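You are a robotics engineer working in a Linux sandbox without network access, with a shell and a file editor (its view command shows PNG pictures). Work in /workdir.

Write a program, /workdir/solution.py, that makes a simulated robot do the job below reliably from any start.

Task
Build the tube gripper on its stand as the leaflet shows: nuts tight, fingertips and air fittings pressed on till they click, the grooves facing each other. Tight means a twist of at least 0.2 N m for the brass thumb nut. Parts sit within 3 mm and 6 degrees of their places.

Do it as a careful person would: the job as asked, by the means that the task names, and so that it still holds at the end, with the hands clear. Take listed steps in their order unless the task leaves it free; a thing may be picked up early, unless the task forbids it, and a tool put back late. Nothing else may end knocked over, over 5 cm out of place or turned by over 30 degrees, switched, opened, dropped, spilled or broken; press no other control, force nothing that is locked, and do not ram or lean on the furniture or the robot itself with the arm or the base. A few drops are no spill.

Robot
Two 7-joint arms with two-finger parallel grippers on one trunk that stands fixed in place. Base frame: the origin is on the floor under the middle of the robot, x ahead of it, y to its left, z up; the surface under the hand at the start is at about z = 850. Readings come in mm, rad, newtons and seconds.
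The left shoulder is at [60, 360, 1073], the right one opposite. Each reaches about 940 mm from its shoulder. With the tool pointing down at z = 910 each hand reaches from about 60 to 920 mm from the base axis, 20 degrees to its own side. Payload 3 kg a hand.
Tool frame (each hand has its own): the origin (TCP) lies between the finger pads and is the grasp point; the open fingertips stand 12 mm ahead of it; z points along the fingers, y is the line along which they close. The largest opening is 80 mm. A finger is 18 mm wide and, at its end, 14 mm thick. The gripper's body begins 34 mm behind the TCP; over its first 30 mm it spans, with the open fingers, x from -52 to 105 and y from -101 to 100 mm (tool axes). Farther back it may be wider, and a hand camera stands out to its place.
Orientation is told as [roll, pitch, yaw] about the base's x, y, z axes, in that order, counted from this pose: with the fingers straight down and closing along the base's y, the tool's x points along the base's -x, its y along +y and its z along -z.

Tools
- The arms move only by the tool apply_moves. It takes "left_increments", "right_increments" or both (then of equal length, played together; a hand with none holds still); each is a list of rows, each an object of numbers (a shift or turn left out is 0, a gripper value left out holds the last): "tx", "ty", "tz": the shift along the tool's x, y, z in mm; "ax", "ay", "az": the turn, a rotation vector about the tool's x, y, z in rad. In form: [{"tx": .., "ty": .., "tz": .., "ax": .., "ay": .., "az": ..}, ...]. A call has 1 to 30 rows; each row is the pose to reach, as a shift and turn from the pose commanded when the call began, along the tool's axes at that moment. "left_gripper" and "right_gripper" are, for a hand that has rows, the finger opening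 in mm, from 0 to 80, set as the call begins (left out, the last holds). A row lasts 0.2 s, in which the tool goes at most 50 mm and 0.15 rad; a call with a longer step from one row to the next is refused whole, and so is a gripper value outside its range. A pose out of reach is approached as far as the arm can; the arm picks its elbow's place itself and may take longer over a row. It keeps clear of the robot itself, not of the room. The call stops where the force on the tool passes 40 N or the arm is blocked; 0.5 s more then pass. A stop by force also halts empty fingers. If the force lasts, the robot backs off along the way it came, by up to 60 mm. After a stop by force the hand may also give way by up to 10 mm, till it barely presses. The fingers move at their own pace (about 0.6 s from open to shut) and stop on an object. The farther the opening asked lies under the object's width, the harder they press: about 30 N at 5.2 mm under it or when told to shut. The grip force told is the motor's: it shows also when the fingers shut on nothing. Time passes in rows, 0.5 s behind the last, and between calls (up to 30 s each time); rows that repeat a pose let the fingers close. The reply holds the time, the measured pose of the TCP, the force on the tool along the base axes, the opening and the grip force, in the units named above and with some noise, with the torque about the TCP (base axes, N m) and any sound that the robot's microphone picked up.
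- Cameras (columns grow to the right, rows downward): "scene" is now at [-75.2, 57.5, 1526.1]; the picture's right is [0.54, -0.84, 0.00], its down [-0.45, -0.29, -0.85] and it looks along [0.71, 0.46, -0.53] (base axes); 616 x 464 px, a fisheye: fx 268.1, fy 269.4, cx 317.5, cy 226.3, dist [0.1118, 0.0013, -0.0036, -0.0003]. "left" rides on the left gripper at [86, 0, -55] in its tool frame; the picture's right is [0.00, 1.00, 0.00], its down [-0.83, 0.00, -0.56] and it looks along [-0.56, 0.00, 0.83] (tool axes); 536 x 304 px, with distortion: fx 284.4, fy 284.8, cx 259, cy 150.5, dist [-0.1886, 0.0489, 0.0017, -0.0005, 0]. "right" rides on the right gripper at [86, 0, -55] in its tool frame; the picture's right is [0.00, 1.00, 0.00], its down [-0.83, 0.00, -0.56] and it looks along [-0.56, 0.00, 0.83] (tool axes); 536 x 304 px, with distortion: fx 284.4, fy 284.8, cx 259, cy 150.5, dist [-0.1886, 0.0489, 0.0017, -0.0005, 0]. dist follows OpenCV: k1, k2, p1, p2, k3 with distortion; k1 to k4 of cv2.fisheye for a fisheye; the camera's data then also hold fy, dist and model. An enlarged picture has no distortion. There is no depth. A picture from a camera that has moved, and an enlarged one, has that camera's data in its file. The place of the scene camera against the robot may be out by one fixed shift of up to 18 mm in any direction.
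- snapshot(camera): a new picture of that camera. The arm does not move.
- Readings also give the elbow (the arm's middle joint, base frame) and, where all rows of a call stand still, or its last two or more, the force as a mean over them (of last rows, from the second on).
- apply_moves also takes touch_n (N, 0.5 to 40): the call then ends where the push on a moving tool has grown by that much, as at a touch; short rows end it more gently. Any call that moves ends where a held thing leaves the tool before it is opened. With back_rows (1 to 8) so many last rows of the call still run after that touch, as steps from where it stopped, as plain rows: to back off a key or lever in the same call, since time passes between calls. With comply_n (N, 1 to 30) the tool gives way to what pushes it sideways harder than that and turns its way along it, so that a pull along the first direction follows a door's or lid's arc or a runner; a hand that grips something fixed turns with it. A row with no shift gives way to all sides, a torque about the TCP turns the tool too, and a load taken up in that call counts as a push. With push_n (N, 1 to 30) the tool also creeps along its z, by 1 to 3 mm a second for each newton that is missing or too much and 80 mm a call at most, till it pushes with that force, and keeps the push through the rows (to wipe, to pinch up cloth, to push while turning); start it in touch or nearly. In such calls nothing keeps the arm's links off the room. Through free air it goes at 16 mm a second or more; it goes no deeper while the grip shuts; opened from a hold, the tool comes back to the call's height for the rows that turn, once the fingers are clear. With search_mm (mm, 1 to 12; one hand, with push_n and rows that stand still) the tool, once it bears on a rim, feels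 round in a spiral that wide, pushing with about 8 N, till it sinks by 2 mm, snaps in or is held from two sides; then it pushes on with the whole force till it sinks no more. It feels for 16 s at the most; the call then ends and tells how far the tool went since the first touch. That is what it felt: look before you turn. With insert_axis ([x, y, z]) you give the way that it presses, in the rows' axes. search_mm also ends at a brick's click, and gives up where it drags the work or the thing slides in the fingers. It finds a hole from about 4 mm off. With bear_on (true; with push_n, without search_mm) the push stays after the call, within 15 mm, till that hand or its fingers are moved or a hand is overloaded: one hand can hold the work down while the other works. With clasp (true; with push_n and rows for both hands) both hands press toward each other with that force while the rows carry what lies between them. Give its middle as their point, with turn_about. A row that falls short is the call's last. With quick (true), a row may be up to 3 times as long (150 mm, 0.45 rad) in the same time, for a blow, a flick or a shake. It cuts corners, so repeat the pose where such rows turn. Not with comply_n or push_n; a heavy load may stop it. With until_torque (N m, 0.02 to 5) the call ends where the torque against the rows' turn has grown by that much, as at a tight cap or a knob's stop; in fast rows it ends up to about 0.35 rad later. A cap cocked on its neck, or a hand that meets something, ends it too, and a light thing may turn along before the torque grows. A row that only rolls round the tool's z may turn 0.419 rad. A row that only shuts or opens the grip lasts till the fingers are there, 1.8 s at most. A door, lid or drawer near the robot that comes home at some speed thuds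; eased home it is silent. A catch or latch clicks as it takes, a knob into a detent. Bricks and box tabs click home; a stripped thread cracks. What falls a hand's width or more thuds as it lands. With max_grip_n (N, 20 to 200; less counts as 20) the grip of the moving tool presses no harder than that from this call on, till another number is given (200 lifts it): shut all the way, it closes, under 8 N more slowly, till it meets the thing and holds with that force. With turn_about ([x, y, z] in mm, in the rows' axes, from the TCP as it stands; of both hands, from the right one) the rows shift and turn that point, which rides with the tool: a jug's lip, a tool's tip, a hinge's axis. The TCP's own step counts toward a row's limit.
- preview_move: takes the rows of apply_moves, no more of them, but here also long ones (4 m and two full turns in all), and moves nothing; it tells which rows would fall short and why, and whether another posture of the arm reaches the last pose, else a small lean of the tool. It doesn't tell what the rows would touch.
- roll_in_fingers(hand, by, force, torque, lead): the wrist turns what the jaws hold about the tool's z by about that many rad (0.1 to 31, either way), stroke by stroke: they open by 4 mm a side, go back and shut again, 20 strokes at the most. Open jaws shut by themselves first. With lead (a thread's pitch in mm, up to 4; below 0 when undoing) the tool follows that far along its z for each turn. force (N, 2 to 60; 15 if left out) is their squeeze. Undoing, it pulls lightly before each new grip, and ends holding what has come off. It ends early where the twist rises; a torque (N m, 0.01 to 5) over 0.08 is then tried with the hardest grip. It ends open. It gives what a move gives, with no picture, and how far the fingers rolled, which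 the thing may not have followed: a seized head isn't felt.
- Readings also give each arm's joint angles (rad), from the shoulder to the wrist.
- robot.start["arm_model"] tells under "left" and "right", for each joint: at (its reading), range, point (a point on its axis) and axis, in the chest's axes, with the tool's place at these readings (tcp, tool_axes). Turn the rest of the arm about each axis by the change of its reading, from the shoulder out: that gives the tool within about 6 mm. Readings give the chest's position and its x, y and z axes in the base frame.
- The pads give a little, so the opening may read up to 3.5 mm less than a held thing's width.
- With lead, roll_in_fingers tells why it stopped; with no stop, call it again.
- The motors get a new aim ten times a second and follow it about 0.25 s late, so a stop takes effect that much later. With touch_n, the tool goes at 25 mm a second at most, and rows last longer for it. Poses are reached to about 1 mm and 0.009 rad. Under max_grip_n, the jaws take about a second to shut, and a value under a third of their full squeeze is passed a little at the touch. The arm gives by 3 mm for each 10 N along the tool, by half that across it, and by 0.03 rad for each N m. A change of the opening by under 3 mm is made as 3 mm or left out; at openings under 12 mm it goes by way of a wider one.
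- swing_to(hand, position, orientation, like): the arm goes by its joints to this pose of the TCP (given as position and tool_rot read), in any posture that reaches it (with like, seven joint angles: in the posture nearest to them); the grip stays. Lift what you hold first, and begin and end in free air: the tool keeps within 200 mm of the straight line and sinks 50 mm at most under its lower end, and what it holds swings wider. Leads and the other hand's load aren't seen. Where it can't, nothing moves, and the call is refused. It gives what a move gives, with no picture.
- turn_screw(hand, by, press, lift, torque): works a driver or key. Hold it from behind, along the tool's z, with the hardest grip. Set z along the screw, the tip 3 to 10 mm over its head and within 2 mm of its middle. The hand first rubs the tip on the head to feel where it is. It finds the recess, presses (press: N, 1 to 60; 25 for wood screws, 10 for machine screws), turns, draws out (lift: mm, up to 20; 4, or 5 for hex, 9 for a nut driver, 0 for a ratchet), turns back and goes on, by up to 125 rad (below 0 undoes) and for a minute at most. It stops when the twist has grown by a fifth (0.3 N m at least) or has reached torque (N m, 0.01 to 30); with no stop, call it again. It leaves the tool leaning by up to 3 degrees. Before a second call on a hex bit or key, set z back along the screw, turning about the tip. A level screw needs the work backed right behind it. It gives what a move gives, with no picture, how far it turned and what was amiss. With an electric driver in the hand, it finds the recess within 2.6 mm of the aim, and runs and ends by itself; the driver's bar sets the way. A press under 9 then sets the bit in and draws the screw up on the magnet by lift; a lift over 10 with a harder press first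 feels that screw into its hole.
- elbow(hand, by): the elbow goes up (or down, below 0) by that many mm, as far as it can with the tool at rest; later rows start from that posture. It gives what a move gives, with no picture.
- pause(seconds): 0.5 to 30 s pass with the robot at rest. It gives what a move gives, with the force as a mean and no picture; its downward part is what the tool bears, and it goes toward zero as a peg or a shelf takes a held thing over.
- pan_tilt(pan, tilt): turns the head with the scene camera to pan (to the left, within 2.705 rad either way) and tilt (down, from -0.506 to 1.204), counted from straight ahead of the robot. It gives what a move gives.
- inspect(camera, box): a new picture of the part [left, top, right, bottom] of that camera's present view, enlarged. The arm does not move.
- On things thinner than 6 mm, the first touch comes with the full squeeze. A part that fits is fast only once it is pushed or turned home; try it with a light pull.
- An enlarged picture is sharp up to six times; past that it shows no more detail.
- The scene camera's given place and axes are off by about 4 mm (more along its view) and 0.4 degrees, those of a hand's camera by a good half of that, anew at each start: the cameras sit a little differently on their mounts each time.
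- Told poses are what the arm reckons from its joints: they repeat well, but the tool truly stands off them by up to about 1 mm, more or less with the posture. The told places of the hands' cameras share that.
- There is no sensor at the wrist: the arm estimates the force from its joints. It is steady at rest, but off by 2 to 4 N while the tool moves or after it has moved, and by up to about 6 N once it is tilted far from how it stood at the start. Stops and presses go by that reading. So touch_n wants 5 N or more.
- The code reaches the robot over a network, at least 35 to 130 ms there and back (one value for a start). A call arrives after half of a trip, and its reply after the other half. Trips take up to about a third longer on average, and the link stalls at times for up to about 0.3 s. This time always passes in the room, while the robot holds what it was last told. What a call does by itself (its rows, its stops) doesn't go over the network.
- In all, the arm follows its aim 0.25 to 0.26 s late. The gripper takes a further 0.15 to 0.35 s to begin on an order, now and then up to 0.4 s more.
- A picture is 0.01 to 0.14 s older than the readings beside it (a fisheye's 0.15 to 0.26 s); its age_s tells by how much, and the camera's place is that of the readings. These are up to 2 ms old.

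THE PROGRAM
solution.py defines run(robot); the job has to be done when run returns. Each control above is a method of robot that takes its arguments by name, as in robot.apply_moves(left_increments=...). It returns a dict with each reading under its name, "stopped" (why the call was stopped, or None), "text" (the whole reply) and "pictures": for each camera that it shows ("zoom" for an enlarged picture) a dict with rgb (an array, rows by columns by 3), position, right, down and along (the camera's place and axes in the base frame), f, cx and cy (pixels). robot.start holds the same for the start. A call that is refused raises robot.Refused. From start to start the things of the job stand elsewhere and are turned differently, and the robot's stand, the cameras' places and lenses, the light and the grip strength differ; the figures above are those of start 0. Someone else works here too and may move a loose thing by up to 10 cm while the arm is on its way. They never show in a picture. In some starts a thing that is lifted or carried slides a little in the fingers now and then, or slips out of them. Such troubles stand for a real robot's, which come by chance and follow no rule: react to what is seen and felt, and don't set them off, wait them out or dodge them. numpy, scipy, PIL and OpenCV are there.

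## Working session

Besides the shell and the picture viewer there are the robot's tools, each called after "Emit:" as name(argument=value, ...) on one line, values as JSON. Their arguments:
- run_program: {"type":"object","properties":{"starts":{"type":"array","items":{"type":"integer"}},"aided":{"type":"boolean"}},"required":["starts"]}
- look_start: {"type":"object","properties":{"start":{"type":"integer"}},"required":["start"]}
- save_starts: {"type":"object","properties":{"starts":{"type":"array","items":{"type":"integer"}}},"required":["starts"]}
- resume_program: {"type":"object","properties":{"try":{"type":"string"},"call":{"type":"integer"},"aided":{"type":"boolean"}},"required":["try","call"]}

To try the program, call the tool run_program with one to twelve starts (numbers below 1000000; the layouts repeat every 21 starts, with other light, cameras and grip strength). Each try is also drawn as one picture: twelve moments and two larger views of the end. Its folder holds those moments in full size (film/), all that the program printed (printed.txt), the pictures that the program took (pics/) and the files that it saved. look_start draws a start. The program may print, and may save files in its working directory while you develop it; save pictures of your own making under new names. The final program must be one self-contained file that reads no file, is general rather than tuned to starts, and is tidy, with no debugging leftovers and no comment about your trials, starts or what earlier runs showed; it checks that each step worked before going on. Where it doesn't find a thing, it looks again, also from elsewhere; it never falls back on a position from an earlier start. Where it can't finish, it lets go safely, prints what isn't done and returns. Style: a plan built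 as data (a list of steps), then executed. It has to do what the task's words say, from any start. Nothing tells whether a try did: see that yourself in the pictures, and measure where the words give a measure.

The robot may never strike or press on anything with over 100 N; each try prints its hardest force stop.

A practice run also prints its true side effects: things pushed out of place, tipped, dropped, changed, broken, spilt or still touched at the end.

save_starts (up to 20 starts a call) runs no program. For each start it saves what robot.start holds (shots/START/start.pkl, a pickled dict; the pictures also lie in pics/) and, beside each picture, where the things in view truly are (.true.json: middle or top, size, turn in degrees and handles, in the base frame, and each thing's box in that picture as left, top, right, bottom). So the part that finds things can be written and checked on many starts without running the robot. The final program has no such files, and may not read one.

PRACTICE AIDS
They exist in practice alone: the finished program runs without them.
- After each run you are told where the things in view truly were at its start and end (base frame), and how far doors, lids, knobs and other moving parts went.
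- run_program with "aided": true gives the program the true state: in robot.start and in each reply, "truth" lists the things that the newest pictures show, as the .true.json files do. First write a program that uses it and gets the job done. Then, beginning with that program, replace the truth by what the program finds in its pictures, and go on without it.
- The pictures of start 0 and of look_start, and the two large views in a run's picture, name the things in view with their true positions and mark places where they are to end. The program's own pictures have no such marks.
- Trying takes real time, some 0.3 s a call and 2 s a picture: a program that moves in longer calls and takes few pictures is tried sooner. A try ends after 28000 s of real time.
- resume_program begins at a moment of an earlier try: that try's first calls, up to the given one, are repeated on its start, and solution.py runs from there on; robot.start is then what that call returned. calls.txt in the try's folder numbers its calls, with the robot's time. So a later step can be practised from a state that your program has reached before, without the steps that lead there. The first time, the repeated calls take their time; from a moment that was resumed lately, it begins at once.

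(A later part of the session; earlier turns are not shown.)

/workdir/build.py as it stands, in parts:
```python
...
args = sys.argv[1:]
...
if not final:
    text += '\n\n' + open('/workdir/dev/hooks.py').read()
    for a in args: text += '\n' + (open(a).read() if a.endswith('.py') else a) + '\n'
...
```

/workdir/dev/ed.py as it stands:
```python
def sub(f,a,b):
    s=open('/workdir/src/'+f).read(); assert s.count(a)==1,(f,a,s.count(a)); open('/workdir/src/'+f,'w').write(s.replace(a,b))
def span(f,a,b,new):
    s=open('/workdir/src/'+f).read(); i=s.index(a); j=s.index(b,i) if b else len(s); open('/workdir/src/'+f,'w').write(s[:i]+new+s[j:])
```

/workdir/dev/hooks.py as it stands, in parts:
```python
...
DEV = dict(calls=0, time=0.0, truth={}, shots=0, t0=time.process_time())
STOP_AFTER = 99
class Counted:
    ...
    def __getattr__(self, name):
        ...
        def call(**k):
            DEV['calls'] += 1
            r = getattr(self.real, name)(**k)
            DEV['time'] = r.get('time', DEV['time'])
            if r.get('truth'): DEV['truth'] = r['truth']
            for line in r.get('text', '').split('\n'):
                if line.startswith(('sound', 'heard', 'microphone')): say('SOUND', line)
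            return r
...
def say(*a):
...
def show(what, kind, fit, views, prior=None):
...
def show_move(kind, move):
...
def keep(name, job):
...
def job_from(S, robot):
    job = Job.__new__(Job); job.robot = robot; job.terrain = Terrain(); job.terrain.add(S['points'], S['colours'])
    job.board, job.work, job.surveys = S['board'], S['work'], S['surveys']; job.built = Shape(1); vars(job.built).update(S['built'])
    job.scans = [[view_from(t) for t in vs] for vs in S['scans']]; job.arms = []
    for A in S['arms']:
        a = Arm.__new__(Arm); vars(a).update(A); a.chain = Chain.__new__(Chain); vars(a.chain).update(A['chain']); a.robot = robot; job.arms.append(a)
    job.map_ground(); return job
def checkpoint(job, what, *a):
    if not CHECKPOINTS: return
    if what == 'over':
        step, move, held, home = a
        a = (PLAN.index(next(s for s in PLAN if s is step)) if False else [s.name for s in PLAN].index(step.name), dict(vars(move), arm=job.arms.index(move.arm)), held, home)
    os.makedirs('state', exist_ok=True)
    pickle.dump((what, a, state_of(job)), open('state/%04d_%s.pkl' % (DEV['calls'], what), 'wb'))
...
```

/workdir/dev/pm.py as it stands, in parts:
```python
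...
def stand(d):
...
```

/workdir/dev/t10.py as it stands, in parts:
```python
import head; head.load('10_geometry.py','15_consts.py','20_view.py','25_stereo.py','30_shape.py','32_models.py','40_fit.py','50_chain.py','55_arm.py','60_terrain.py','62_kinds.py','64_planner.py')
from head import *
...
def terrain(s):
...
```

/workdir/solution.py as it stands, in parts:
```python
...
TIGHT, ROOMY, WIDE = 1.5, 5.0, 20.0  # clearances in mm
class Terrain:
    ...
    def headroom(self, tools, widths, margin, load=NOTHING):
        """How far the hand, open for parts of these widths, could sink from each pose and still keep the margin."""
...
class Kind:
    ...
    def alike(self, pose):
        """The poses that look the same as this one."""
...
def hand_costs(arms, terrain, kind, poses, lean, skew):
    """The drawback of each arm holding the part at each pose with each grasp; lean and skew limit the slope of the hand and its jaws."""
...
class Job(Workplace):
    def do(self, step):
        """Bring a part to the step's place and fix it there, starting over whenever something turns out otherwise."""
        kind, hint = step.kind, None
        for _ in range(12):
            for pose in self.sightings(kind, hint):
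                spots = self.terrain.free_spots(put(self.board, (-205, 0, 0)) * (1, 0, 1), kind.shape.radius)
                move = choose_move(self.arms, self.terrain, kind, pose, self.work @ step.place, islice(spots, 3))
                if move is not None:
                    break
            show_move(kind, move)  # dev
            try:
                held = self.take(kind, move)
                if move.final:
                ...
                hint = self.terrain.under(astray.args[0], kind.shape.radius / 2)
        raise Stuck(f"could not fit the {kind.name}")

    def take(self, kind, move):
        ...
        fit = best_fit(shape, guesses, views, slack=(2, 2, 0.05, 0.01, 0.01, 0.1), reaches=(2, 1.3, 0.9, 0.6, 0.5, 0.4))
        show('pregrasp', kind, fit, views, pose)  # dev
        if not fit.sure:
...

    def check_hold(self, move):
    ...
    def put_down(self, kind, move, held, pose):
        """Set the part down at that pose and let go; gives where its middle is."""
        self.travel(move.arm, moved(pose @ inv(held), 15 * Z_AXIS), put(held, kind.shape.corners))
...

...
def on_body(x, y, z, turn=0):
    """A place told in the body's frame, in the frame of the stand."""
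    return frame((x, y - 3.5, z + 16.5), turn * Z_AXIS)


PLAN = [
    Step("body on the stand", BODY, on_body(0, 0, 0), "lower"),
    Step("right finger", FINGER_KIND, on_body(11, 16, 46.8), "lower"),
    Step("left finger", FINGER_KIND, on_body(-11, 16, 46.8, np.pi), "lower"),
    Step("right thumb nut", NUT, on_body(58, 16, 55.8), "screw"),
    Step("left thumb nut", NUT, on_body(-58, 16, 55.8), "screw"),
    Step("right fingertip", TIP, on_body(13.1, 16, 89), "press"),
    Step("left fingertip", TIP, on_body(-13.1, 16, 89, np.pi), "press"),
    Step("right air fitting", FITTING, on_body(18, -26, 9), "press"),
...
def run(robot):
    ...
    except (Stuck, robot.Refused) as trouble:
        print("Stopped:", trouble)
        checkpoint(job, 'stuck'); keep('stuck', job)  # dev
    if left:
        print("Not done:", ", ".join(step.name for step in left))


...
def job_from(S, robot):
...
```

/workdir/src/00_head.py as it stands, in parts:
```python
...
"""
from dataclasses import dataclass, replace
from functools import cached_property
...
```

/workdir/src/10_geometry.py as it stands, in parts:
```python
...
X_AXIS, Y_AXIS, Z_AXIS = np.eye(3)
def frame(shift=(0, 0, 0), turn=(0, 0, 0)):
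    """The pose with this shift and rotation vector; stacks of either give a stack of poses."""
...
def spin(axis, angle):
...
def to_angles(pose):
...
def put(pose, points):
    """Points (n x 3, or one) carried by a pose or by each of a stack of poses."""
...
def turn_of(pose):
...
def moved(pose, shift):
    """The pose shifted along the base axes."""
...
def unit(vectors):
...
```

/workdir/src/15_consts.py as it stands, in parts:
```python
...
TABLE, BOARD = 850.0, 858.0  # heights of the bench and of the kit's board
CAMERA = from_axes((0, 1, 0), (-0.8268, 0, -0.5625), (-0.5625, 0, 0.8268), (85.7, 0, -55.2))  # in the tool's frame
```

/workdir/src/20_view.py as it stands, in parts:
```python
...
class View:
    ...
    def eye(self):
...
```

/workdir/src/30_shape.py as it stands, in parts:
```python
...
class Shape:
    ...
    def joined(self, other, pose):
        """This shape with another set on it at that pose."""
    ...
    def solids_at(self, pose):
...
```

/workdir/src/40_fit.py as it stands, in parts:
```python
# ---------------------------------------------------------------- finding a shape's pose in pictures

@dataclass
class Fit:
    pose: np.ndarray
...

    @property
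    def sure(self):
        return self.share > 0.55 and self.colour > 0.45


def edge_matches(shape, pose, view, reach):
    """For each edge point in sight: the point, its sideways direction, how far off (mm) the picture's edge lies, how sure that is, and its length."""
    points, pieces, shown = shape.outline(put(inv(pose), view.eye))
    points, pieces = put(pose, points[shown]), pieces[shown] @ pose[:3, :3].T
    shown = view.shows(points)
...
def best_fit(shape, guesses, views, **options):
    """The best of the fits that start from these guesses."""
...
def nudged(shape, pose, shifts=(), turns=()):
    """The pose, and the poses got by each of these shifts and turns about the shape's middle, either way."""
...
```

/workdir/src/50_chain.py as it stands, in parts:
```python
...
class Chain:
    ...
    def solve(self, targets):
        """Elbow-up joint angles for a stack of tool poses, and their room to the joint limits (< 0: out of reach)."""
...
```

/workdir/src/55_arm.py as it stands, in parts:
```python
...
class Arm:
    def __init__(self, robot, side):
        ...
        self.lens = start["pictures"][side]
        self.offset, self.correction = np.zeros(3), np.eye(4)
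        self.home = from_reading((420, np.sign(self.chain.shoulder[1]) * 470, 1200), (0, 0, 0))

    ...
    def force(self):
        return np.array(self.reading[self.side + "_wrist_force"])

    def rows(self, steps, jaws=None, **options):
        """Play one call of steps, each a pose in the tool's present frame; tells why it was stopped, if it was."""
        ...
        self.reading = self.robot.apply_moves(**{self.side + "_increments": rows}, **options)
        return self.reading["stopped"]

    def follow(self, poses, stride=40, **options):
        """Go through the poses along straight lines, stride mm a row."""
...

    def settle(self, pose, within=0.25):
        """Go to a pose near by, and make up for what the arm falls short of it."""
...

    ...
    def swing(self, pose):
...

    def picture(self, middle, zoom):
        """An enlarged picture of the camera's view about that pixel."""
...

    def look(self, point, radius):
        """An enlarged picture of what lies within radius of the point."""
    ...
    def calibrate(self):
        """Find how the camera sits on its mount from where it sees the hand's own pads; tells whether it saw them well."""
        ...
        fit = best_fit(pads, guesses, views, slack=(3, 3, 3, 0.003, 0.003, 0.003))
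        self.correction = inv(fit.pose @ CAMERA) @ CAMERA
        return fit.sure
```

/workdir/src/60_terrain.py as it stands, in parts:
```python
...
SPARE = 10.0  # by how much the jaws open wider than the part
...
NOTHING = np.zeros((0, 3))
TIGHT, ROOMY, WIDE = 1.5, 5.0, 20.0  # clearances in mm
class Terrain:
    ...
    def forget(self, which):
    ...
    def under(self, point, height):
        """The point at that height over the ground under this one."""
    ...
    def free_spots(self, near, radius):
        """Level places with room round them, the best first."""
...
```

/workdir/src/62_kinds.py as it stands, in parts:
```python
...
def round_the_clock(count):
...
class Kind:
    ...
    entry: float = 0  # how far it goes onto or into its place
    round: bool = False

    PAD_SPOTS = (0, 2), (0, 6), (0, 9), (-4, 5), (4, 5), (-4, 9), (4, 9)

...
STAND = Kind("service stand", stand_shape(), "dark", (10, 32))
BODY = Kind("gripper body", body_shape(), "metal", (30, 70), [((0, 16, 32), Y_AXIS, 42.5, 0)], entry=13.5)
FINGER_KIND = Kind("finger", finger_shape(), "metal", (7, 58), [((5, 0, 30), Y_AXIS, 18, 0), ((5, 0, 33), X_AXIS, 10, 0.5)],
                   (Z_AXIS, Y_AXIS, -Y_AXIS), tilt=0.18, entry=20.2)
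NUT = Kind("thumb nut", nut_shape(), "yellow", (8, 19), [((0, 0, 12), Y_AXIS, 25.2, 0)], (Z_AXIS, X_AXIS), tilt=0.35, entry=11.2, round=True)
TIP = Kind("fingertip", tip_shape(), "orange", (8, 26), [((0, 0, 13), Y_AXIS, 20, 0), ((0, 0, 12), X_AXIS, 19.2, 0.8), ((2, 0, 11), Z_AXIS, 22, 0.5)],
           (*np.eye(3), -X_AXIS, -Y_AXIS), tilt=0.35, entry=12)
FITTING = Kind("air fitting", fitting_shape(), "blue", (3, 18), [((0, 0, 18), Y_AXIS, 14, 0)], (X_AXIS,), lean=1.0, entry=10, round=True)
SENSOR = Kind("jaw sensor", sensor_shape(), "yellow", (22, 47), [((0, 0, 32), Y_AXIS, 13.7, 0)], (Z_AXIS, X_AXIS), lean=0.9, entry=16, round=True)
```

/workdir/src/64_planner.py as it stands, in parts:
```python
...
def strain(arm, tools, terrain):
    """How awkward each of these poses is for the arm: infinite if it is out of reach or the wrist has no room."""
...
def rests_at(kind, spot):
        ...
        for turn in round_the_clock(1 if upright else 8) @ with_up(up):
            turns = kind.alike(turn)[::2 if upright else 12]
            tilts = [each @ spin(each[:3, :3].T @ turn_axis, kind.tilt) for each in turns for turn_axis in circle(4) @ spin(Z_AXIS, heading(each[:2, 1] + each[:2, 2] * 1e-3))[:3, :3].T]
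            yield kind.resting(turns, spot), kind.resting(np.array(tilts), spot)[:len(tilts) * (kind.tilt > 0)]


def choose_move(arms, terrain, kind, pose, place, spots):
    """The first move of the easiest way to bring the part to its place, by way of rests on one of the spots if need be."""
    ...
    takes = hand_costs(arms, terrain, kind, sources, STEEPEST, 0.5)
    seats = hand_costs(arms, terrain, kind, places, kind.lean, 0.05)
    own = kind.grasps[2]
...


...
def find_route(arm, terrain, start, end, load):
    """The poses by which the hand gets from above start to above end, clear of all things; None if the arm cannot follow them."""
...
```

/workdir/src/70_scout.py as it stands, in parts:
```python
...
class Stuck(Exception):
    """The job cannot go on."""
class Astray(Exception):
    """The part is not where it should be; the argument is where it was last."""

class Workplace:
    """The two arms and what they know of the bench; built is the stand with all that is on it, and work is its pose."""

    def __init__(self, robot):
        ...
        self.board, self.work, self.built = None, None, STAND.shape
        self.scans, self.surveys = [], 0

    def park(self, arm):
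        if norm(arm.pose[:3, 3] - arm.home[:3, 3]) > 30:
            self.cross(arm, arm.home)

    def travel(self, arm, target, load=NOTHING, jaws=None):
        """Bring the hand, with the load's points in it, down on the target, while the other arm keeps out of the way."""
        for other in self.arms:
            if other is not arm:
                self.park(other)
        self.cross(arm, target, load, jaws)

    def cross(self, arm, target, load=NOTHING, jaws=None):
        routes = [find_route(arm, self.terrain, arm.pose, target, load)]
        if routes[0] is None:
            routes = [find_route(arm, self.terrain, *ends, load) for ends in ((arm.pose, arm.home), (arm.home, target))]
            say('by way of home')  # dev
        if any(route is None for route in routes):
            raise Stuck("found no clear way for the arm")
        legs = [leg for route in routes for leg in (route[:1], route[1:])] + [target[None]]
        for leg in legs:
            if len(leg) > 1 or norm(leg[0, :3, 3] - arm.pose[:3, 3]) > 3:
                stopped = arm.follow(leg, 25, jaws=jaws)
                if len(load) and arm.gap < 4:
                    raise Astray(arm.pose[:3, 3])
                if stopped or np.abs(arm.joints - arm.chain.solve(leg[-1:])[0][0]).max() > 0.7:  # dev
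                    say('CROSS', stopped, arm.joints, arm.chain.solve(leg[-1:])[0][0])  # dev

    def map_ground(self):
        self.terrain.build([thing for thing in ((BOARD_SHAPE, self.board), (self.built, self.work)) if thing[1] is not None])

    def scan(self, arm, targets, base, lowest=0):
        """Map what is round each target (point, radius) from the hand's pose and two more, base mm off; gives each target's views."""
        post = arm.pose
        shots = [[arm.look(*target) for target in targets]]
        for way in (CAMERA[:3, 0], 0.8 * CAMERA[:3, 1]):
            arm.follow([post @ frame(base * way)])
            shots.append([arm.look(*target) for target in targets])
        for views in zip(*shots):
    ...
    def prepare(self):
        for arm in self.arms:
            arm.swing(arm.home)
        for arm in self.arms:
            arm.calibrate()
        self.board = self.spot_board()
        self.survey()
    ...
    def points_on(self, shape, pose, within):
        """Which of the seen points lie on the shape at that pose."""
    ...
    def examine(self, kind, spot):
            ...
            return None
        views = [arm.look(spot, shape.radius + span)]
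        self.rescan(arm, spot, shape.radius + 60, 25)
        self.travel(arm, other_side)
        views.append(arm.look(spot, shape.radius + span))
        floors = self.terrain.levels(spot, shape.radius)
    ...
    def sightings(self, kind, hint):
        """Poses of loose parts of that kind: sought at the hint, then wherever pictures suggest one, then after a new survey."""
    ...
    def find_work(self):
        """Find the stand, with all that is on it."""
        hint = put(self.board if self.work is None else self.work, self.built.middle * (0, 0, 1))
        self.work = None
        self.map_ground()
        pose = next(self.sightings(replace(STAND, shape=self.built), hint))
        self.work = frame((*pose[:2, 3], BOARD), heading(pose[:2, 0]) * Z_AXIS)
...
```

Emit:
resume_program(try="016_start2", call=296, aided=true)

```text
start 2: the program ran to its end; ended at 691 s after 208 calls; force stops 0; side effects: grip nut0 is still touched; picture: runs/020_start2/film.png
truly, at the start (base frame, mm): service stand middle [676.0, 143.0, 873.0], turned -93.0 degrees; gripper body middle [747.0, 385.0, 891.0], turned 73.0 degrees; gripper finger middle [607.0, 344.0, 885.0], turned 59.0 degrees; jaw sensor middle [547.0, 27.0, 879.0], turned -43.0 degrees; gripper finger middle [593.0, 281.0, 885.0], turned -31.0 degrees; jaw sensor middle [621.0, -252.0, 871.0], turned 56.0 degrees; grooved fingertip middle [684.0, -13.0, 869.0], turned 35.0 degrees; brass thumb nut middle [769.0, -47.0, 866.0], turned 77.0 degrees; air fitting middle [558.0, 109.0, 865.0], turned 161.0 degrees; grooved fingertip middle [641.0, -105.0, 869.0], turned 54.0 degrees; brass thumb nut middle [787.0, 146.0, 866.0], turned 4.0 degrees; air fitting middle [577.0,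 -174.0, 857.0], turned -107.0 degrees; blank tube middle [571.0, 576.0, 905.0], turned -90.0 degrees; gripper kit board middle [668.0, 143.0, 860.0], turned -93.0 degrees; sample tube middle [571.0, 628.0, 905.0], turned -90.0 degrees; glass test tube middle [597.0, 627.0, 905.0], turned -90.0 degrees
truly, at the end (base frame, mm): service stand middle [677.0, 143.0, 873.0], turned -93.0 degrees; gripper body middle [672.0, 144.0, 908.0], turned -93.0 degrees; gripper finger middle [687.0, 104.0, 949.0], turned -93.0 degrees; jaw sensor middle [548.0, 28.0, 879.0], turned -43.0 degrees; gripper finger middle [691.0, 182.0, 949.0], turned 88.0 degrees; jaw sensor middle [621.0, -252.0, 871.0], turned 56.0 degrees; grooved fingertip middle [684.0, -13.0, 869.0], turned 35.0 degrees; brass thumb nut middle [686.0, 85.0, 939.0], turned 69.0 degrees; air fitting middle [559.0, 111.0, 865.0], turned 74.0 degrees; grooved fingertip middle [642.0, -104.0, 869.0], turned 54.0 degrees; brass thumb nut middle [787.0, 147.0, 866.0], turned 4.0 degrees; gripper kit board middle [669.0, 144.0, 860.0], turned -93.0 degrees; gripper leaflet middle [933.0, 161.0, 983.0], turned -89.0 degrees; blank tube middle [571.0, 576.0, 905.0], turned -90.0 degrees; sample tube middle [571.0, 628.0, 905.0], turned -90.0 degrees; glass test tube middle [597.0, 627.0, 905.0], turned -90.0 degrees
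 211   487s open -0.07 0.01
 221   498s shut -0.08 0.02 83.0
 231   508s 2.46 80.0 0.0 -0.07 [-0.07 -0.05 -0.04 -0.07 -0.04 -0.09 -0.1  -0.09]
 241   518s 5.44 80.0 0.09 0.04 [0.09 0.04 0.05 0.01 0.03 0.04 0.03 0.03]
 251   528s 8.48 80.0 0.12 0.07 [0.09 0.12 0.1  0.03 0.05 0.12 0.03 0.04]
 261   538s 11.29 80.0 0.02 -0.01 [-0.03  0.02  0.   -0.05 -0.04 -0.01  0.02 -0.03]
 271   549s 13.98 79.0 0.0 -0.03 [-0.01 -0.05 -0.01  0.01 -0.02 -0.06 -0.05 -0.06]
 281   559s 16.56 77.0 0.04 -0.05 [-0.03 -0.04 -0.01 -0.04 -0.05 -0.1  -0.04 -0.1 ]
 291   569s 19.54 75.0 0.17 0.07 [0.14 0.14 0.08 0.01 0.04 0.06 0.06 0.05]
 301   579s 22.69 72.0 0.16 0.09 [0.12 0.09 0.09 0.12 0.08 0.09 0.05 0.07]
 311   589s 25.27 71.0 0.11 -0.0 [ 0.05  0.03  0.   -0.02 -0.04 -0.01 -0.02 -0.01]
 321   599s 28.08 68.0 0.26 0.07 [0.14 0.05 0.05 0.14 0.05 0.05 0.01 0.08]
 331   609s 31.0 65.0 0.32 0.23 [0.28 0.25 0.21 0.26 0.21 0.17 0.18 0.26]
 341   619s 33.58 64.0 0.38 0.19 [0.23 0.24 0.19 0.19 0.18 0.16 0.18 0.17]
 351   630s open 0.01 0.01 64.0
 361   641s shut 0.14 0.01 64.0
 371   651s 32.14 64.0 -0.03 0.12 [0.1  0.15 0.13 0.12 0.1  0.13 0.15 0.09]
 381   661s 30.08 64.0 -0.08 0.02 [-0.03 -0.03 -0.02  0.11  0.04  0.03  0.04  0.05]
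 391   671s 27.79 65.0 -0.17 -0.07 [-0.08 -0.12 -0.13 -0.1  -0.06 -0.04 -0.02 -0.04]
 401   681s 25.78 67.0 -0.29 -0.1 [-0.15 -0.07 -0.2  -0.09 -0.09 -0.04 -0.12 -0.06]
 411   691s 23.49 69.0 -0.17 -0.11 [-0.24 -0.08 -0.22 -0.09 -0.09 -0.05 -0.07 -0.02]
```

```bash
cd /workdir && for d in runs/008_* runs/013_* runs/012_* runs/019_*; do echo $d $(stat -c %y $d/solution.py | cut -c12-19) $(stat -c %y $d/printed.txt | cut -c12-19) $(stat -c %y $d | cut -c12-19) $(tail -1 $d/calls.txt); done; ls runs/019_start2/state; nproc
```

```text
runs/008_start0 22:02:22 22:04:01 22:04:11 116 86.3 s inspect
runs/008_start1 22:01:41 22:04:42 22:04:53 203 154.7 s pause
runs/008_start10 22:01:43 22:04:38 22:04:50 200 145.8 s pause
runs/008_start11 22:01:12 22:04:07 22:04:19 203 145.0 s pause
runs/008_start12 22:01:11 22:04:09 22:04:21 203 146.7 s pause
runs/008_start15 22:01:44 22:04:47 22:04:58 203 156.7 s pause
runs/008_start16 22:02:21 22:05:15 22:05:25 203 160.8 s pause
runs/008_start17 22:01:11 22:03:20 22:03:30 139 106.3 s inspect
runs/008_start2 22:01:12 22:04:16 22:04:28 200 157.8 s pause
runs/008_start5 22:01:44 22:04:47 22:04:57 206 157.3 s pause
runs/008_start6 22:02:21 22:05:21 22:05:32 203 164.8 s pause
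runs/008_start8 22:02:17 22:05:04 22:05:16 200 149.0 s pause
runs/013_start2 23:07:11 23:11:48 23:12:09 206 298.8 s apply_moves
runs/013_start3 23:07:10 23:14:00 23:14:16 315 475.1 s apply_moves
runs/012_start0 22:57:52 23:03:02 23:03:20 222 324.6 s inspect
runs/019_start2 23:49:21 00:05:37 00:06:22 791 1169.2 s inspect
0338_step.pkl
0396_over.pkl
0530_step.pkl
0562_over.pkl
0576_step.pkl
0609_over.pkl
0623_step.pkl
2
```

```bash
cd /workdir && python build.py >/dev/null && cat > dev/off.py <<'EOF'
import sys, pickle, numpy as np
exec(compile(open('/workdir/solution.py').read(), 'solution.py', 'exec'))
def load(path):
    what, a, S = pickle.load(open('/workdir/runs/' + path, 'rb'))
    return job_from(S, None), a
EOF
cat > /tmp/t.py <<'EOF'
exec(open('/workdir/dev/off.py').read())
job, a = load('019_start2/state/0623_step.pkl')
for i in (7, 8, 9, 10):
    step = PLAN[i]; kind = step.kind
    place = job.work @ step.place
    places = kind.alike(place)
    G, W, D = kind.grasps
    tools = (places[:, None] @ G[None])
    slant = np.arccos(np.clip(-tools[..., 2, 2], -1, 1))
    ok = slant < kind.lean
    head = np.full(slant.shape, -99.); head[ok] = job.terrain.headroom(tools[ok], W[0], TIGHT)
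    seats = hand_costs(job.arms, job.terrain, kind, places, kind.lean, 0.05)
    print(step.name, len(G), ok.sum(), (head > 0).sum(), np.isfinite(seats).sum((1, 2)))
    # table by heading of the hand's body direction (in work frame) and slant
    back = -(inv(job.work) @ tools)[..., :3, 2]
    cam = (inv(job.work) @ tools)[..., :3, 0]
    az = np.round(np.degrees(np.arctan2(cam[..., 1], cam[..., 0])) / 15).astype(int) % 24
    sg = np.round(np.degrees(slant) * np.sign(cam[..., 2] + 1e-6) / 5).astype(int) * 5
    print('cam az', ' '.join('%3d' % (15 * k) for k in range(24)))
    for s in range(-55, 56, 10):
        row = ''
        for k in range(24):
            m = ok & (az == k) & (sg == s)
            row += ' %3s' % ('' if not m.any() else '.' if head[m].max() <= 0 else ''.join('LR'[j] for j in (0, 1) if np.isfinite(seats[j][m]).any()) or 'x')
        print('%6d' % s + row)
EOF
python /tmp/t.py
```

```text
right air fitting 504 3864 20 [16 20]
cam az   0  15  30  45  60  75  90 105 120 135 150 165 180 195 210 225 240 255 270 285 300 315 330 345
   -55   .   .   .   .   .   .   .   .   .   .   .   .   .   .   .   .   .   .   .   .   .   .   .   .
   -45   .   .   .   .   .   .   .   .   .   .   .   .   .   .   .   .   .   .   R   R   .   .   .   .
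   -35   .   .   .   .   .   .   .   .   .   .   .   .   .   .   .   .   .   .  LR  LR   .   .   .   .
   -25   .   .   .   .   .   .   .   .   .   .   .   .   .   .   .   .   .   .   .   .   .   .   .   .
   -15   .   .   .   .   .   .   .   .   .   .   .   .   .   .   .   .   .   .   .   .   .   .   .   .
    -5   .   .   .   .   .   .   .   .   .   .   .   .   .   .   .   .   .   .   .   .   .   .   .   .
     5   .   .   .   .   .   .   .   .   .   .   .   .   .   .   .   .   .   .   .   .   .   .   .   .
    15   .   .   .   .   .   .   .   .   .   .   .   .   .   .   .   .   .   .   .   .   .   .   .   .
    25   .   .   .   .   .   .   .   .   .   .   .   .   .   .   .   .   .   .   .   .   .   .   .   .
    35   .   .   .   .   .   .  LR  LR   .   .   .   .   .   .   .   .   .   .   .   .   .   .   .   .
    45   .   .   .   .   .   .   R  LR   .   .   .   .   .   .   .   .   .   .   .   .   .   .   .   .
    55   .   .   .   .   .   .  LR  LR   .   .   .   .   .   .   .   .   .   .   .   .   .   .   .   .
left air fitting 504 3864 34 [13 33]
cam az   0  15  30  45  60  75  90 105 120 135 150 165 180 195 210 225 240 255 270 285 300 315 330 345
   -55   .   .   .   .   .   .   .   .   .   .   .   .   .   .   .   .   .   .   .   .   .   .   .   .
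   -45   .   .   .   .   .   .   .   .   .   .   .   .   .   .   .   .   .   R   R   R   .   .   .   .
   -35   .   .   .   .   .   .   .   .   .   .   .   .   .   .   .   .   .   R   R  LR   .   .   .   .
   -25   .   .   .   .   .   .   .   .   .   .   .   .   .   .   .   .   .   .   .   .   .   .   .   .
   -15   .   .   .   .   .   .   .   .   .   .   .   .   .   .   .   .   .   .   .   .   .   .   .   .
    -5   .   .   .   .   .   .   .   .   .   .   .   .   .   .   .   .   .   .   .   .   .   .   .   .
     5   .   .   .   .   .   .   .   .   .   .   .   .   .   .   .   .   .   .   .   .   .   .   .   .
    15   .   .   .   .   .   .  LR   .   .   .   .   .   .   .   .   .   .   .   .   .   .   .   .   .
    25   .   .   .   .   .   .   .   .   .   .   .   .   .   .   .   .   .   .   .   .   .   .   .   .
    35   .   .   .   .   .   R   R  LR   .   .   .   .   .   .   .   .   .   .   .   .   .   .   .   .
    45   .   .   .   .   .   R   R  LR   .   .   .   .   .   .   .   .   .   .   .   .   .   .   .   .
    55   .   .   .   .   .   R   R  LR   .   .   .   .   .   .   .   .   .   .   .   .   .   .   .   .
right jaw sensor 504 3528 198 [155 182]
cam az   0  15  30  45  60  75  90 105 120 135 150 165 180 195 210 225 240 255 270 285 300 315 330 345
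   -55                                                                                                
   -45   .   .   .   .   .   .   .   .   .   .   .   .   .   .   .   .   .   x   R   R   .   .   .   .
   -35   .   .   .   .   .   .   .   .   .   .   .   .   .   .   .   .   .   R  LR  LR   .   .   .   .
   -25   .   .   .   .   .   .   .   .   .   .   .   .   .   .   .   .   .  LR  LR  LR  LR   .   .   .
   -15   .   .   .   .   .   .   .   .   .   .   .   .   .   .   .   .   .   .  LR  LR  LR   .   .   .
    -5   .   .   .   .   .   .   .   .   .   .   .   .   .   .   .   .   .   .  LR   .   .   .   .   .
     5   .   .   .   .   .   .  LR  LR   .   .   .   .   .   .   .   .   .   .   .   .   .   .   .   .
    15   .   .   .   .   .   .  LR   .   .   .   .   .   .   .   .   .   .   .   .   .   .   .   .   .
    25   .   .   .   .   .  LR  LR  LR  LR   .   .   .   .   .   .   .   .   .   .   .   .   .   .   .
    35   .   .   .   .   .   R  LR  LR   .   .   .   .   .   .   .   .   .   .   .   .   .   .   .   .
    45   .   .   .   .   .   R  LR  LR   .   .   .   .   .   .   .   .   .   .   .   .   .   .   .   .
    55                                                                                                
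left jaw sensor 504 3528 327 [166 309]
cam az   0  15  30  45  60  75  90 105 120 135 150 165 180 195 210 225 240 255 270 285 300 315 330 345
   -55                                                                                                
   -45   .   .   .   .   .   .   .   .   .   .   .   .   .   .   .   .  LR   R   R   R   .   .   .   .
   -35   .   .   .   .   .   .   .   .   .   .   .   .   .   .   .   .   R   R   R  LR   .   .   .   .
   -25   .   .   .   .   .   .   .   .   .   .   .   .   .   .   .   .  LR  LR  LR  LR   .   .   .   .
   -15   .   .   .   .   .   .   .   .   .   .   .   .   .   .   .   .   L  LR  LR   .   .   .   .   .
    -5   .   .   .   .   .   .   .   .   .   .   .   .   .   .   .   .   .   .  LR   .   .   .   .   .
     5   .   .   .   .   .   L  LR   .   .   .   .   .   .   .   .   .   .   .   .   .   .   .   .   .
    15   .   .   .   .   .   .  LR   .   .   .   .   .   .   .   .   .   .   .   .   .   .   .   .   .
    25   .   .   .   .   R  LR  LR  LR   .   .   .   .   .   .   .   .   .   .   .   .   .   .   .   .
    35   .   .   .   .   R   R   R  LR   .   .   .   .   .   .   .   .   .   .   .   .   .   .   .   .
    45   .   .   .   .  LR   R   R  LR   .   .   .   .   .   .   .   .   .   .   .   .   .   .   .   .
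    55                                                                                                
```

```bash
cd /workdir/dev && cat > /tmp/e.py <<'EOF'
from ed import *
# ---- arm
sub('55_arm.py', '''        self.offset, self.correction = np.zeros(3), np.eye(4)
''', '''        self.offset, self.correction, self.clicks = np.zeros(3), np.eye(4), 0
''')
sub('55_arm.py', '''    @property
    def force(self):
        return np.array(self.reading[self.side + "_wrist_force"])
''', '''    @property
    def holding(self):
        return self.gap > 4 and self.reading[self.side + "_grasp_force"] > 10

    def at(self, pose, within):
        """Whether the hand is within so many mm of the pose, and turned to match."""
        miss = inv(self.pose) @ pose
        return norm(miss[:3, 3]) < within and norm(turn_of(miss)) < within / 50
''')
sub('55_arm.py', '''        return self.reading["stopped"]
''', '''        self.clicks += any(sound in str(self.reading.get("heard")) for sound in ("snap", "click"))
        return self.reading["stopped"]
''')
span('55_arm.py', '    def settle(', '    def picture(', '''    def settle(self, pose):
        """Go to a pose near by, and make up for what the arm falls short of it."""
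        for _ in range(3):
            if self.follow([pose], 15) or self.at(pose, 0.3):
                break

    def jaws(self, gap):
        self.rows([np.eye(4)] * 3, gap)

    def roll(self, angle, pace=0.38, **options):
        """Turn the hand about its own axis, by pace a row."""
        count = int(abs(angle) / pace) + 1
        return self.rows(spin(Z_AXIS, angle * np.arange(1, count + 1) / count), **options)

    def go_home(self):
        """Swing to the home pose by the joints, which also brings them back to their easiest posture."""
        like = self.chain.solve(self.home[None])[0][0]
        if np.abs(self.joints - like).max() > 0.4 or not self.at(self.home, 10):
            self.robot.swing_to(hand=self.side, position=self.home[:3, 3].tolist(), orientation=to_angles(self.home).tolist(), like=like.tolist())
            self.reading = self.robot.pause(seconds=0.5)
            say('swung', self.side, self.joints)  # dev

''')
sub('55_arm.py', '''        self.correction = inv(fit.pose @ CAMERA) @ CAMERA
        return fit.sure''', '''        say('calibrate', fit.share)  # dev
        if fit.sure:
            self.correction = inv(fit.pose @ CAMERA) @ CAMERA
        return fit.sure''')
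# ---- kinds
sub('62_kinds.py', '''    round: bool = False
''', '''    proud: float = 0  # how far short of its place it stops till it is made fast
    round: bool = False
''')
sub('62_kinds.py', 'tilt=0.35, entry=11.2, round=True', 'tilt=0.35, entry=11.2, proud=6.3, round=True')
sub('62_kinds.py', 'tilt=0.35, entry=12)', 'tilt=0.35, entry=12, proud=4.5)')
sub('62_kinds.py', '[((0, 0, 18), Y_AXIS, 14, 0)], (X_AXIS,), lean=1.0, entry=10, round=True)', '[((0, 0, 18), Y_AXIS, 14, 0), ((0, 0, 20.5), Y_AXIS, 14, 0.3)],\n               (X_AXIS,), lean=1.0, entry=10, proud=3, round=True)')
sub('64_planner.py', 'seats = hand_costs(arms, terrain, kind, places, kind.lean, 0.05)', 'seats = hand_costs(arms, terrain, kind, moved(places, kind.proud * Z_AXIS), kind.lean, 0.05)')
span('64_planner.py', '            turns = kind.alike(turn)', 'def choose_move', '''            turns = kind.alike(turn)[::2 if upright else 12]
            yaws = np.repeat(0, len(turns)) if kind.round and not upright else None
''') if False else None
# ---- scout
span('70_scout.py', '    def park(', '    def map_ground', '''    def park(self, arm):
        if not arm.at(arm.home, 30):
            self.cross(arm, arm.home)

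    def travel(self, arm, target, load=NOTHING, jaws=None):
        """Bring the hand, with the load's points in it, down on the target, while the other arm keeps out of the way."""
        for other in self.arms:
            if other is not arm:
                self.park(other)
        self.cross(arm, target, load, jaws)

    def cross(self, arm, target, load=NOTHING, jaws=None):
        """Go to the target directly or, failing that, by way of the arm's home."""
        for stations in ([target], [arm.home, target]):
            if all(self.hop(arm, station, load, jaws) for station in stations):
                return
            say('by way of home')  # dev
        raise Stuck("found no clear way for the arm")

    def hop(self, arm, target, load, jaws):
        """Go up, across and down to the target; tells whether the hand got there."""
        route = find_route(arm, self.terrain, arm.pose, target, load)
        if route is None:
            return False
        for leg in (route[:1], route[1:], target[None]):
            stopped = None if len(leg) == 1 and arm.at(leg[0], 3) else arm.follow(leg, 25, jaws=jaws)
            if len(load):
                check_hold(arm)
            if stopped or not arm.at(leg[-1], 8):
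                say('HOP', stopped, (arm.pose - leg[-1])[:3, 3], turn_of(inv(arm.pose) @ leg[-1]), arm.joints, arm.chain.solve(leg[-1:])[0][0])  # dev
                return False
        if target is arm.home:
            with suppress(self.robot.Refused):
                arm.go_home()
        return True

''')
sub('70_scout.py', '''class Workplace:''', '''def check_hold(arm):
    if not arm.holding:
        raise Astray(arm.pose[:3, 3])


class Workplace:''')
sub('70_scout.py', '''            arm.swing(arm.home)
        for arm in self.arms:
            arm.calibrate()
''', '''            arm.go_home()
        for arm in self.arms:
            for turn in (0.5, -0.5, 0):
                if arm.calibrate():
                    break
                arm.follow([arm.home @ spin(Z_AXIS, turn)])
''')
sub('00_head.py', 'from dataclasses', 'from contextlib import suppress\nfrom dataclasses')
EOF
python /tmp/e.py && cat > ../src/80_job.py <<'EOF'
# ---------------------------------------------------------------- handling the parts

TOUCH = 7.0  # N
TWIST = 0.22  # N m
STROKE = 1.8  # rad by which the hand turns a nut between two grips


@dataclass
class Step:
    name: str
    kind: Kind
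    place: np.ndarray  # in the stand's frame
    fix: str = ""  # "screw" or "press", if the part has to be made fast

    @property
    def seat(self):
        """Where the part is to be when the hand that brought it lets go."""
        return moved(self.place, (self.fix == "screw") * self.kind.proud * Z_AXIS)


class Job(Workplace):
    def do(self, step):
        self.bring(step)
        if step.fix == "screw":
            self.tighten(step)
        self.built = self.built.joined(step.kind.shape, step.place)
        self.map_ground()

    def bring(self, step):
        """Get a part to the step's seat, starting over whenever something turns out otherwise."""
        kind, hint = step.kind, None
        for _ in range(14):
            for pose in self.sightings(kind, hint):
                if self.seated(step, pose):
                    return
                spots = self.terrain.free_spots(put(self.board, (-205, 0, 0)) * (1, 0, 1), kind.shape.radius)
                move = choose_move(self.arms, self.terrain, kind, pose, self.work @ step.place, islice(spots, 3))
                if move is not None:
                    break
                say('NO MOVE'); checkpoint(self, 'nomove', PLAN.index(step), pose)  # dev
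            show_move(kind, move)  # dev
            try:
                hint = self.carry_out(step, move)
                if hint is None:
                    return
            except Astray as astray:
                say('ASTRAY', astray.args)  # dev
                hint = self.terrain.under(astray.args[0], kind.shape.radius / 2)
            if self.work_lost:
                self.find_work()
        raise Stuck(f"could not fit the {kind.name}")

    def carry_out(self, step, move):
        """Make the move, or put the part back if it cannot be made; gives where the part is, or None once it is on its seat."""
        kind = step.kind
        self.take(kind, move)
        try:
            if not move.final:
                return self.put_down(kind, move, move.target)
            if self.install(step, move):
                return None
        except Stuck:
            if not move.arm.holding:
                raise
        say('PUT BACK')  # dev
        return self.put_down(kind, move, move.source)

    def seated(self, step, pose):
        """Whether a part at this pose is on the step's seat."""
        off, middle = inv(self.work @ step.seat) @ pose, step.kind.shape.middle
        turn = np.arccos(min(off[2, 2], 1)) if step.kind.round else norm(turn_of(off))
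        return norm(put(off, middle) - middle) < 2.5 and turn < 0.08

    def take(self, kind, move):
        """Look at the part once more from just above it, and grip it."""
        arm, shape, pose = move.arm, kind.shape, move.source
        tool, middle = pose @ move.grasp, put(pose, shape.middle)
        over = unit(Z_AXIS - tool[2, 1] * tool[:3, 1]) * max(put(pose, shape.corners)[:, 2].max() - tool[2, 3] + 20, 20)
        self.travel(arm, moved(tool, over), jaws=move.width + SPARE)
        views = [self.look(arm, middle, shape.radius + 8)]
        guesses = nudged(shape, pose, 3 * np.eye(3)[:2])
        fit = best_fit(shape, guesses, views, slack=(2, 2, 0.05, 0.01, 0.01, 0.1), reaches=FINE)
        show('pregrasp', kind, fit, views, pose)  # dev
        if not fit.sure:
            raise Astray(middle)
        tool = fit.pose @ move.grasp
        arm.settle(moved(tool, over))
        arm.follow([tool], 5, touch_n=TOUCH)
        miss = (inv(tool) @ arm.pose)[:3, 3]
        if norm(miss) < 2.5:
            arm.jaws(0)
        say('descent', arm.reading['stopped'], miss, 'gap', arm.gap, move.width)  # dev
        move.grasp = move.grasp @ frame(miss * (1, 0, 1))
        if not arm.holding or abs(arm.gap - move.width) > 4:
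            raise Astray(self.let_go(kind, move))

    def check_grasp(self, kind, move):
        """Correct the grasp to how the camera shows the part in the hand now."""
        check_hold(move.arm)
        tool, shape = move.arm.pose, kind.shape
        pose = tool @ inv(move.grasp)
        views = [self.look(move.arm, put(pose, shape.middle), shape.radius + 5)]
        _, y, z = tool[:3, :3].T
        guesses = nudged(shape, pose, [2 * z, 4 * z], [0.15 * y])
        fit = best_fit(shape, guesses, views, slack=(0.6, 1, 0.8, 0.02, 0.08, 0.02), axes=tool[:3, :3], reaches=FINE[1:])
        show('in hand', kind, fit, views, pose)  # dev
        if fit.sure:
            move.grasp = inv(fit.pose) @ tool

    def put_down(self, kind, move, pose):
        """Set the part down at that pose and let go; gives where its middle is."""
        self.travel(move.arm, moved(pose @ move.grasp, 15 * Z_AXIS), put(inv(move.grasp), kind.shape.corners))
        self.check_grasp(kind, move)
        move.arm.follow([pose @ move.grasp], 3, touch_n=TOUCH)
        return self.let_go(kind, move)

    def let_go(self, kind, move):
        """Open the hand and lift it clear; gives where the part's middle is."""
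        arm = move.arm
        pose = arm.pose @ inv(move.grasp)
        arm.jaws(move.width + SPARE)
        arm.follow([moved(arm.pose, max(put(pose, kind.shape.corners)[:, 2].max() - arm.pose[2, 3] + 25, 25) * Z_AXIS)], 15)
        return put(pose, kind.shape.middle)

    def sight_work(self, view):
        """Correct the pose of the work from this view; tells whether it is about where it was."""
        guesses = nudged(self.built, self.work, 2 * np.eye(3)[:2])
        fit = best_fit(self.built, guesses, [view], slack=(2, 2, 0.05, 0.001, 0.001, 0.02), reaches=FINE[:-1])
        show('work', replace(STAND, shape=self.built), fit, [view], self.work)  # dev
        if fit.sure:
            self.work = fit.pose
            self.map_ground()
        return fit.sure

    def install(self, step, move):
        """Set the held part on its seat and let go; tells whether it went in, and still holds it if not."""
        kind, arm, clicks = step.kind, move.arm, move.arm.clicks
        place = inv(self.work) @ move.target
        for _ in range(3):
            home = self.line_up(kind, move, place)
            if home is None:
                return False
            checkpoint(self, 'over', step, move, None, home)  # dev
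            if self.lower(kind, arm, home):
                break
        else:
            return False
        if step.fix == "press":
            self.press(arm, clicks)
        middle = self.let_go(kind, move)
        if arm.clicks == clicks and not self.shows_seated(step, arm):
            raise Astray(middle)
        return True

    def line_up(self, kind, move, place):
        """Sight the work past the held part and bring the part over its place; gives the hand's pose with the part home, if it can take it."""
        arm, shape, held = move.arm, kind.shape, inv(move.grasp)
        load, target = put(held, shape.corners), self.work @ place
        aside = 0.8 * shape.radius * np.sign(put(held, shape.middle)[1] + 1e-3) * Y_AXIS
        beside = moved(target @ move.grasp @ frame(aside), (kind.entry + 10) * Z_AXIS)
        beside[2, 3] -= min(self.terrain.headroom(beside[None], move.width, ROOMY, load)[0], 0)
        self.travel(arm, beside, load)
        view = arm.look(put(target, kind.entry * Z_AXIS), max(45, shape.radius))
        view.blinds += shape.solids_at(arm.pose @ held)
        if not self.sight_work(view):
            self.work_lost = True
            return None
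        arm.follow([moved(self.work @ place @ move.grasp, (arm.pose - target @ move.grasp)[2, 3] * Z_AXIS)], 15)
        self.check_grasp(kind, move)
        home = self.work @ place @ move.grasp
        say('room', self.terrain.headroom(home[None], move.width, 0)[0])  # dev
        if self.terrain.headroom(home[None], move.width, 0)[0] < -kind.proud - 3:
            return None
        arm.settle(moved(home, (kind.entry + 3) * Z_AXIS))
        return home

    def lower(self, kind, arm, home):
        """Lower the hand towards home, feeling round if the part rests on a rim; tells whether it went in."""
        def is_in():
            check_hold(arm)
            return arm.pose[2, 3] - home[2, 3] < kind.proud + 2.5

        arm.follow([moved(home, -2 * Z_AXIS)], 2, touch_n=TOUCH)
        say('lower', arm.reading['stopped'], (arm.pose - home)[:3, 3], arm.reading[arm.side + '_wrist_force'])  # dev
        if not is_in():
            arm.rows([np.eye(4)] * 3, push_n=11, search_mm=4, insert_axis=(-arm.pose[2, :3]).tolist())
            say('search', (arm.pose - home)[:3, 3], arm.reading['text'].split(']')[-1].replace('\n', ' | ')[:250])  # dev
        return is_in()

    def press(self, arm, clicks):
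        """Push the held part down, harder and harder, till there is one more click; then take the push off."""
        top, down, pushed = arm.pose[2, 3], -arm.pose[2, :3], 0.0
        while arm.clicks == clicks and pushed < 14 and not arm.rows([frame(2 * down)] * 3):
            pushed += 2
            say('push', pushed, top - arm.pose[2, 3], arm.reading[arm.side + '_wrist_force'], arm.reading.get('heard'))  # dev
        arm.rows([frame(-max(pushed - top + arm.pose[2, 3], 0) * down)] * 2)

    def shows_seated(self, step, arm):
        """Whether the arm's camera shows a part on the step's seat."""
        shape = step.kind.shape
        view = arm.look(put(self.work @ step.seat, shape.middle), max(45, shape.radius + 10))
        pads, view.blinds = view.blinds, view.blinds + shape.solids_at(self.work @ step.seat)
        self.sight_work(view)
        view.blinds, seat = pads + self.built.solids_at(self.work), self.work @ step.seat
        fit = best_fit(shape, nudged(shape, seat, [2 * Z_AXIS, 4 * Z_AXIS]), [view], slack=(0.2, 0.2, 2, 0.03, 0.03, 0.03), reaches=FINE[1:])
        show('seat', step.kind, fit, [view], seat)  # dev
        return fit.sure and self.seated(step, fit.pose)

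    def tighten(self, step):
        """Turn the nut down, in strokes that keep the hand clear of the finger, till it sinks no more and stands the twist."""
        shape, place = step.kind.shape, self.work @ step.place
        starts = place @ frame(20 * Z_AXIS) @ round_the_clock(2) @ spin(Y_AXIS, np.pi) @ spin(Z_AXIS, -STROKE / 2)
        sweep = spin(Z_AXIS, np.linspace(0, STROKE, 7))
        arm, start = min(product(self.arms, starts), key=lambda option: strain(option[0], option[1] @ sweep, self.terrain).max()
                         + 5 * (self.terrain.headroom(option[1] @ sweep, 25, TIGHT).min() < 0) + norm(option[0].pose - option[1]) / 200)
        self.travel(arm, moved(start, 25 * Z_AXIS), jaws=34)
        arm.follow([start], 4, touch_n=TOUCH)
        pose = self.work @ step.seat
        for count in range(12):
            arm.settle(start)
            views = [arm.look(put(pose, shape.middle), 22)]
            fit = best_fit(shape, nudged(shape, pose, [1.5 * Z_AXIS]), views, slack=(0.02, 1, 2, 0.01, 0.01, 0.01), axes=start[:3, :3], reaches=FINE[1:])
            show('nut', step.kind, fit, views, pose)  # dev
            if not fit.sure:
                break
            sunk, pose = pose[2, 3] - fit.pose[2, 3], fit.pose
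            down = count > 0 and sunk < 0.45 and pose[2, 3] - place[2, 3] < 2.5
            if down and any(self.stroke(arm, pace=0.1, until_torque=TWIST) for _ in range(4)):
                return arm.follow([moved(arm.pose, 30 * Z_AXIS)], 15)
            for _ in range(4):
                self.stroke(arm)
        arm.follow([moved(arm.pose, 30 * Z_AXIS)], 15)
        raise Stuck("could not tighten the thumb nut")

    def stroke(self, arm, **options):
        """Grip the nut, turn it, let go and turn back; tells whether the turn was stopped."""
        start = arm.pose
        arm.jaws(0)
        stopped = arm.roll(STROKE, **options)
        if options: say('proof', stopped, turn_of(inv(start) @ arm.pose)[2])  # dev
        arm.jaws(34)
        arm.roll(turn_of(inv(arm.pose) @ start)[2])
        return stopped

    def clear_off(self):
        """Set down whatever a hand still holds, and bring both hands home."""
        for arm in self.arms:
            with suppress(Stuck, self.robot.Refused):
                if arm.holding:
                    arm.follow([moved(arm.pose, (TABLE - arm.pose[2, 3]) * Z_AXIS)], 5, touch_n=TOUCH)
                    arm.jaws(arm.gap + SPARE)
                self.park(arm)


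def on_body(x, y, z, turn=0):
    """A place told in the body's frame, in the frame of the stand."""
    return frame((x, y - 3.5, z + 16.5), turn * Z_AXIS)


PLAN = [
    Step("body on the stand", BODY, on_body(0, 0, 0)),
    Step("right finger", FINGER_KIND, on_body(11, 16, 46.8)),
    Step("left finger", FINGER_KIND, on_body(-11, 16, 46.8, np.pi)),
    Step("right thumb nut", NUT, on_body(58, 16, 56), "screw"),
    Step("left thumb nut", NUT, on_body(-58, 16, 56), "screw"),
    Step("right fingertip", TIP, on_body(13.1, 16, 89), "press"),
    Step("left fingertip", TIP, on_body(-13.1, 16, 89, np.pi), "press"),
    Step("right air fitting", FITTING, on_body(18, -26, 9), "press"),
    Step("left air fitting", FITTING, on_body(-18, -26, 9), "press"),
    Step("right jaw sensor", SENSOR, on_body(54, -26, 3)),
    Step("left jaw sensor", SENSOR, on_body(-54, -26, 3)),
]


def run(robot):
    robot = Counted(robot)  # dev
    job, left = Job(robot), list(PLAN)
    try:
        job.prepare()
        while left:
            checkpoint(job, 'step', len(PLAN) - len(left))  # dev
            say('=====', left[0].name)  # dev
            if len(PLAN) - len(left) in SKIP: left.pop(0); continue  # dev
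            job.do(left[0])
            left.pop(0)
    except (Stuck, robot.Refused) as trouble:
        print("Stopped:", trouble)
        checkpoint(job, 'stuck'); keep('stuck', job)  # dev
    job.clear_off()
    print("Not done: " + ", ".join(step.name for step in left) if left else "The gripper is built.")
EOF
cat > /tmp/e.py <<'EOF'
from ed import *
sub('40_fit.py', '''@dataclass
class Fit:''', '''FINE = (2, 1.3, 0.9, 0.6, 0.5, 0.4)  # reaches for a pose that is nearly known


@dataclass
class Fit:''')
sub('40_fit.py', 'pictures\n\nFINE', 'pictures\n\nFINE')
sub('70_scout.py', '''        self.scans, self.surveys = [], 0
''', '''        self.scans, self.surveys, self.work_lost = [], 0, False
''')
sub('70_scout.py', '''    def scan(self, arm''', '''    def look(self, arm, point, radius):
        """A picture of a loose part, which the work may hide in places."""
        view = arm.look(point, radius)
        if self.work is not None:
            view.blinds += self.built.solids_at(self.work)
        return view

    def scan(self, arm''')
sub('70_scout.py', 'views = [arm.look(spot, shape.radius + span)]', 'views = [self.look(arm, spot, shape.radius + span)]')
sub('70_scout.py', 'views.append(arm.look(spot, shape.radius + span))', 'views.append(self.look(arm, spot, shape.radius + span))')
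sub('70_scout.py', '''        self.work = None
        self.map_ground()
''', '''        self.work, self.work_lost = None, False
        self.map_ground()
''')
sub('80_job.py', '@dataclass\nclass Step', '@dataclass(eq=False)\nclass Step')
s=open('hooks.py').read()
s=s.replace('STOP_AFTER = 99','SKIP = ()').replace("a = (PLAN.index(next(s for s in PLAN if s is step)) if False else [s.name for s in PLAN].index(step.name),","a = (PLAN.index(step),")
s=s.replace("job.scans = [[view_from","job.work_lost = False; job.scans = [[view_from").replace("vars(a).update(A);","vars(a).update(A); a.clicks = 0;")
s=s.replace("say('SOUND', line)","say('SOUND', line, repr(r.get('heard')))")
open('hooks.py','w').write(s)
EOF
python /tmp/e.py; cd ..; python build.py; cat > /tmp/t.py <<'EOF'
exec(open('/workdir/dev/off.py').read())
job, a = load('019_start2/state/0623_step.pkl')
import time
for f in ('0633_examine', '0645_examine'):
    pose = pickle.load(open('/workdir/runs/019_start2/fits/%s.pkl' % f, 'rb'))[2]
    kind = FITTING
    job.terrain.forget(job.points_on(kind.shape, pose, 6))
    pose = moved(pose, -1.0 * Z_AXIS)
    for i in (7, 8):
        t = time.time()
        spots = job.terrain.free_spots(put(job.board, (-205, 0, 0)) * (1, 0, 1), kind.shape.radius)
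        m = choose_move(job.arms, job.terrain, kind, pose, job.work @ PLAN[i].place, islice(spots, 3))
        if m: show_move(kind, m)
        print(time.time() - t)
job, a = load('019_start2/state/0338_step.pkl')
for step in PLAN[3:5]:
    place = job.work @ step.place
    starts = place @ frame(20 * Z_AXIS) @ round_the_clock(2) @ spin(Y_AXIS, np.pi) @ spin(Z_AXIS, -STROKE / 2)
    sweep = spin(Z_AXIS, np.linspace(0, STROKE, 7))
    for s in starts: print(job.terrain.headroom(s @ sweep, 25, TIGHT), [strain(a, s @ sweep, job.terrain).max() for a in job.arms])
EOF
python /tmp/t.py
```

```text
1486 lines
0.9513192176818848
0.8198573589324951
0.7105860710144043
0.6853032112121582Traceback (most recent call last):
  File "/tmp/e.py", line 1, in <module>
    from ed import *
ModuleNotFoundError: No module named 'ed'
Traceback (most recent call last):
  File "/tmp/e.py", line 1, in <module>
    from ed import *
ModuleNotFoundError: No module named 'ed'
Traceback (most recent call last):
  File "/tmp/t.py", line 18, in <module>
    starts = place @ frame(20 * Z_AXIS) @ round_the_clock(2) @ spin(Y_AXIS, np.pi) @ spin(Z_AXIS, -STROKE / 2)
                                                                                                   ^^^^^^
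NameError: name 'STROKE' is not defined
```

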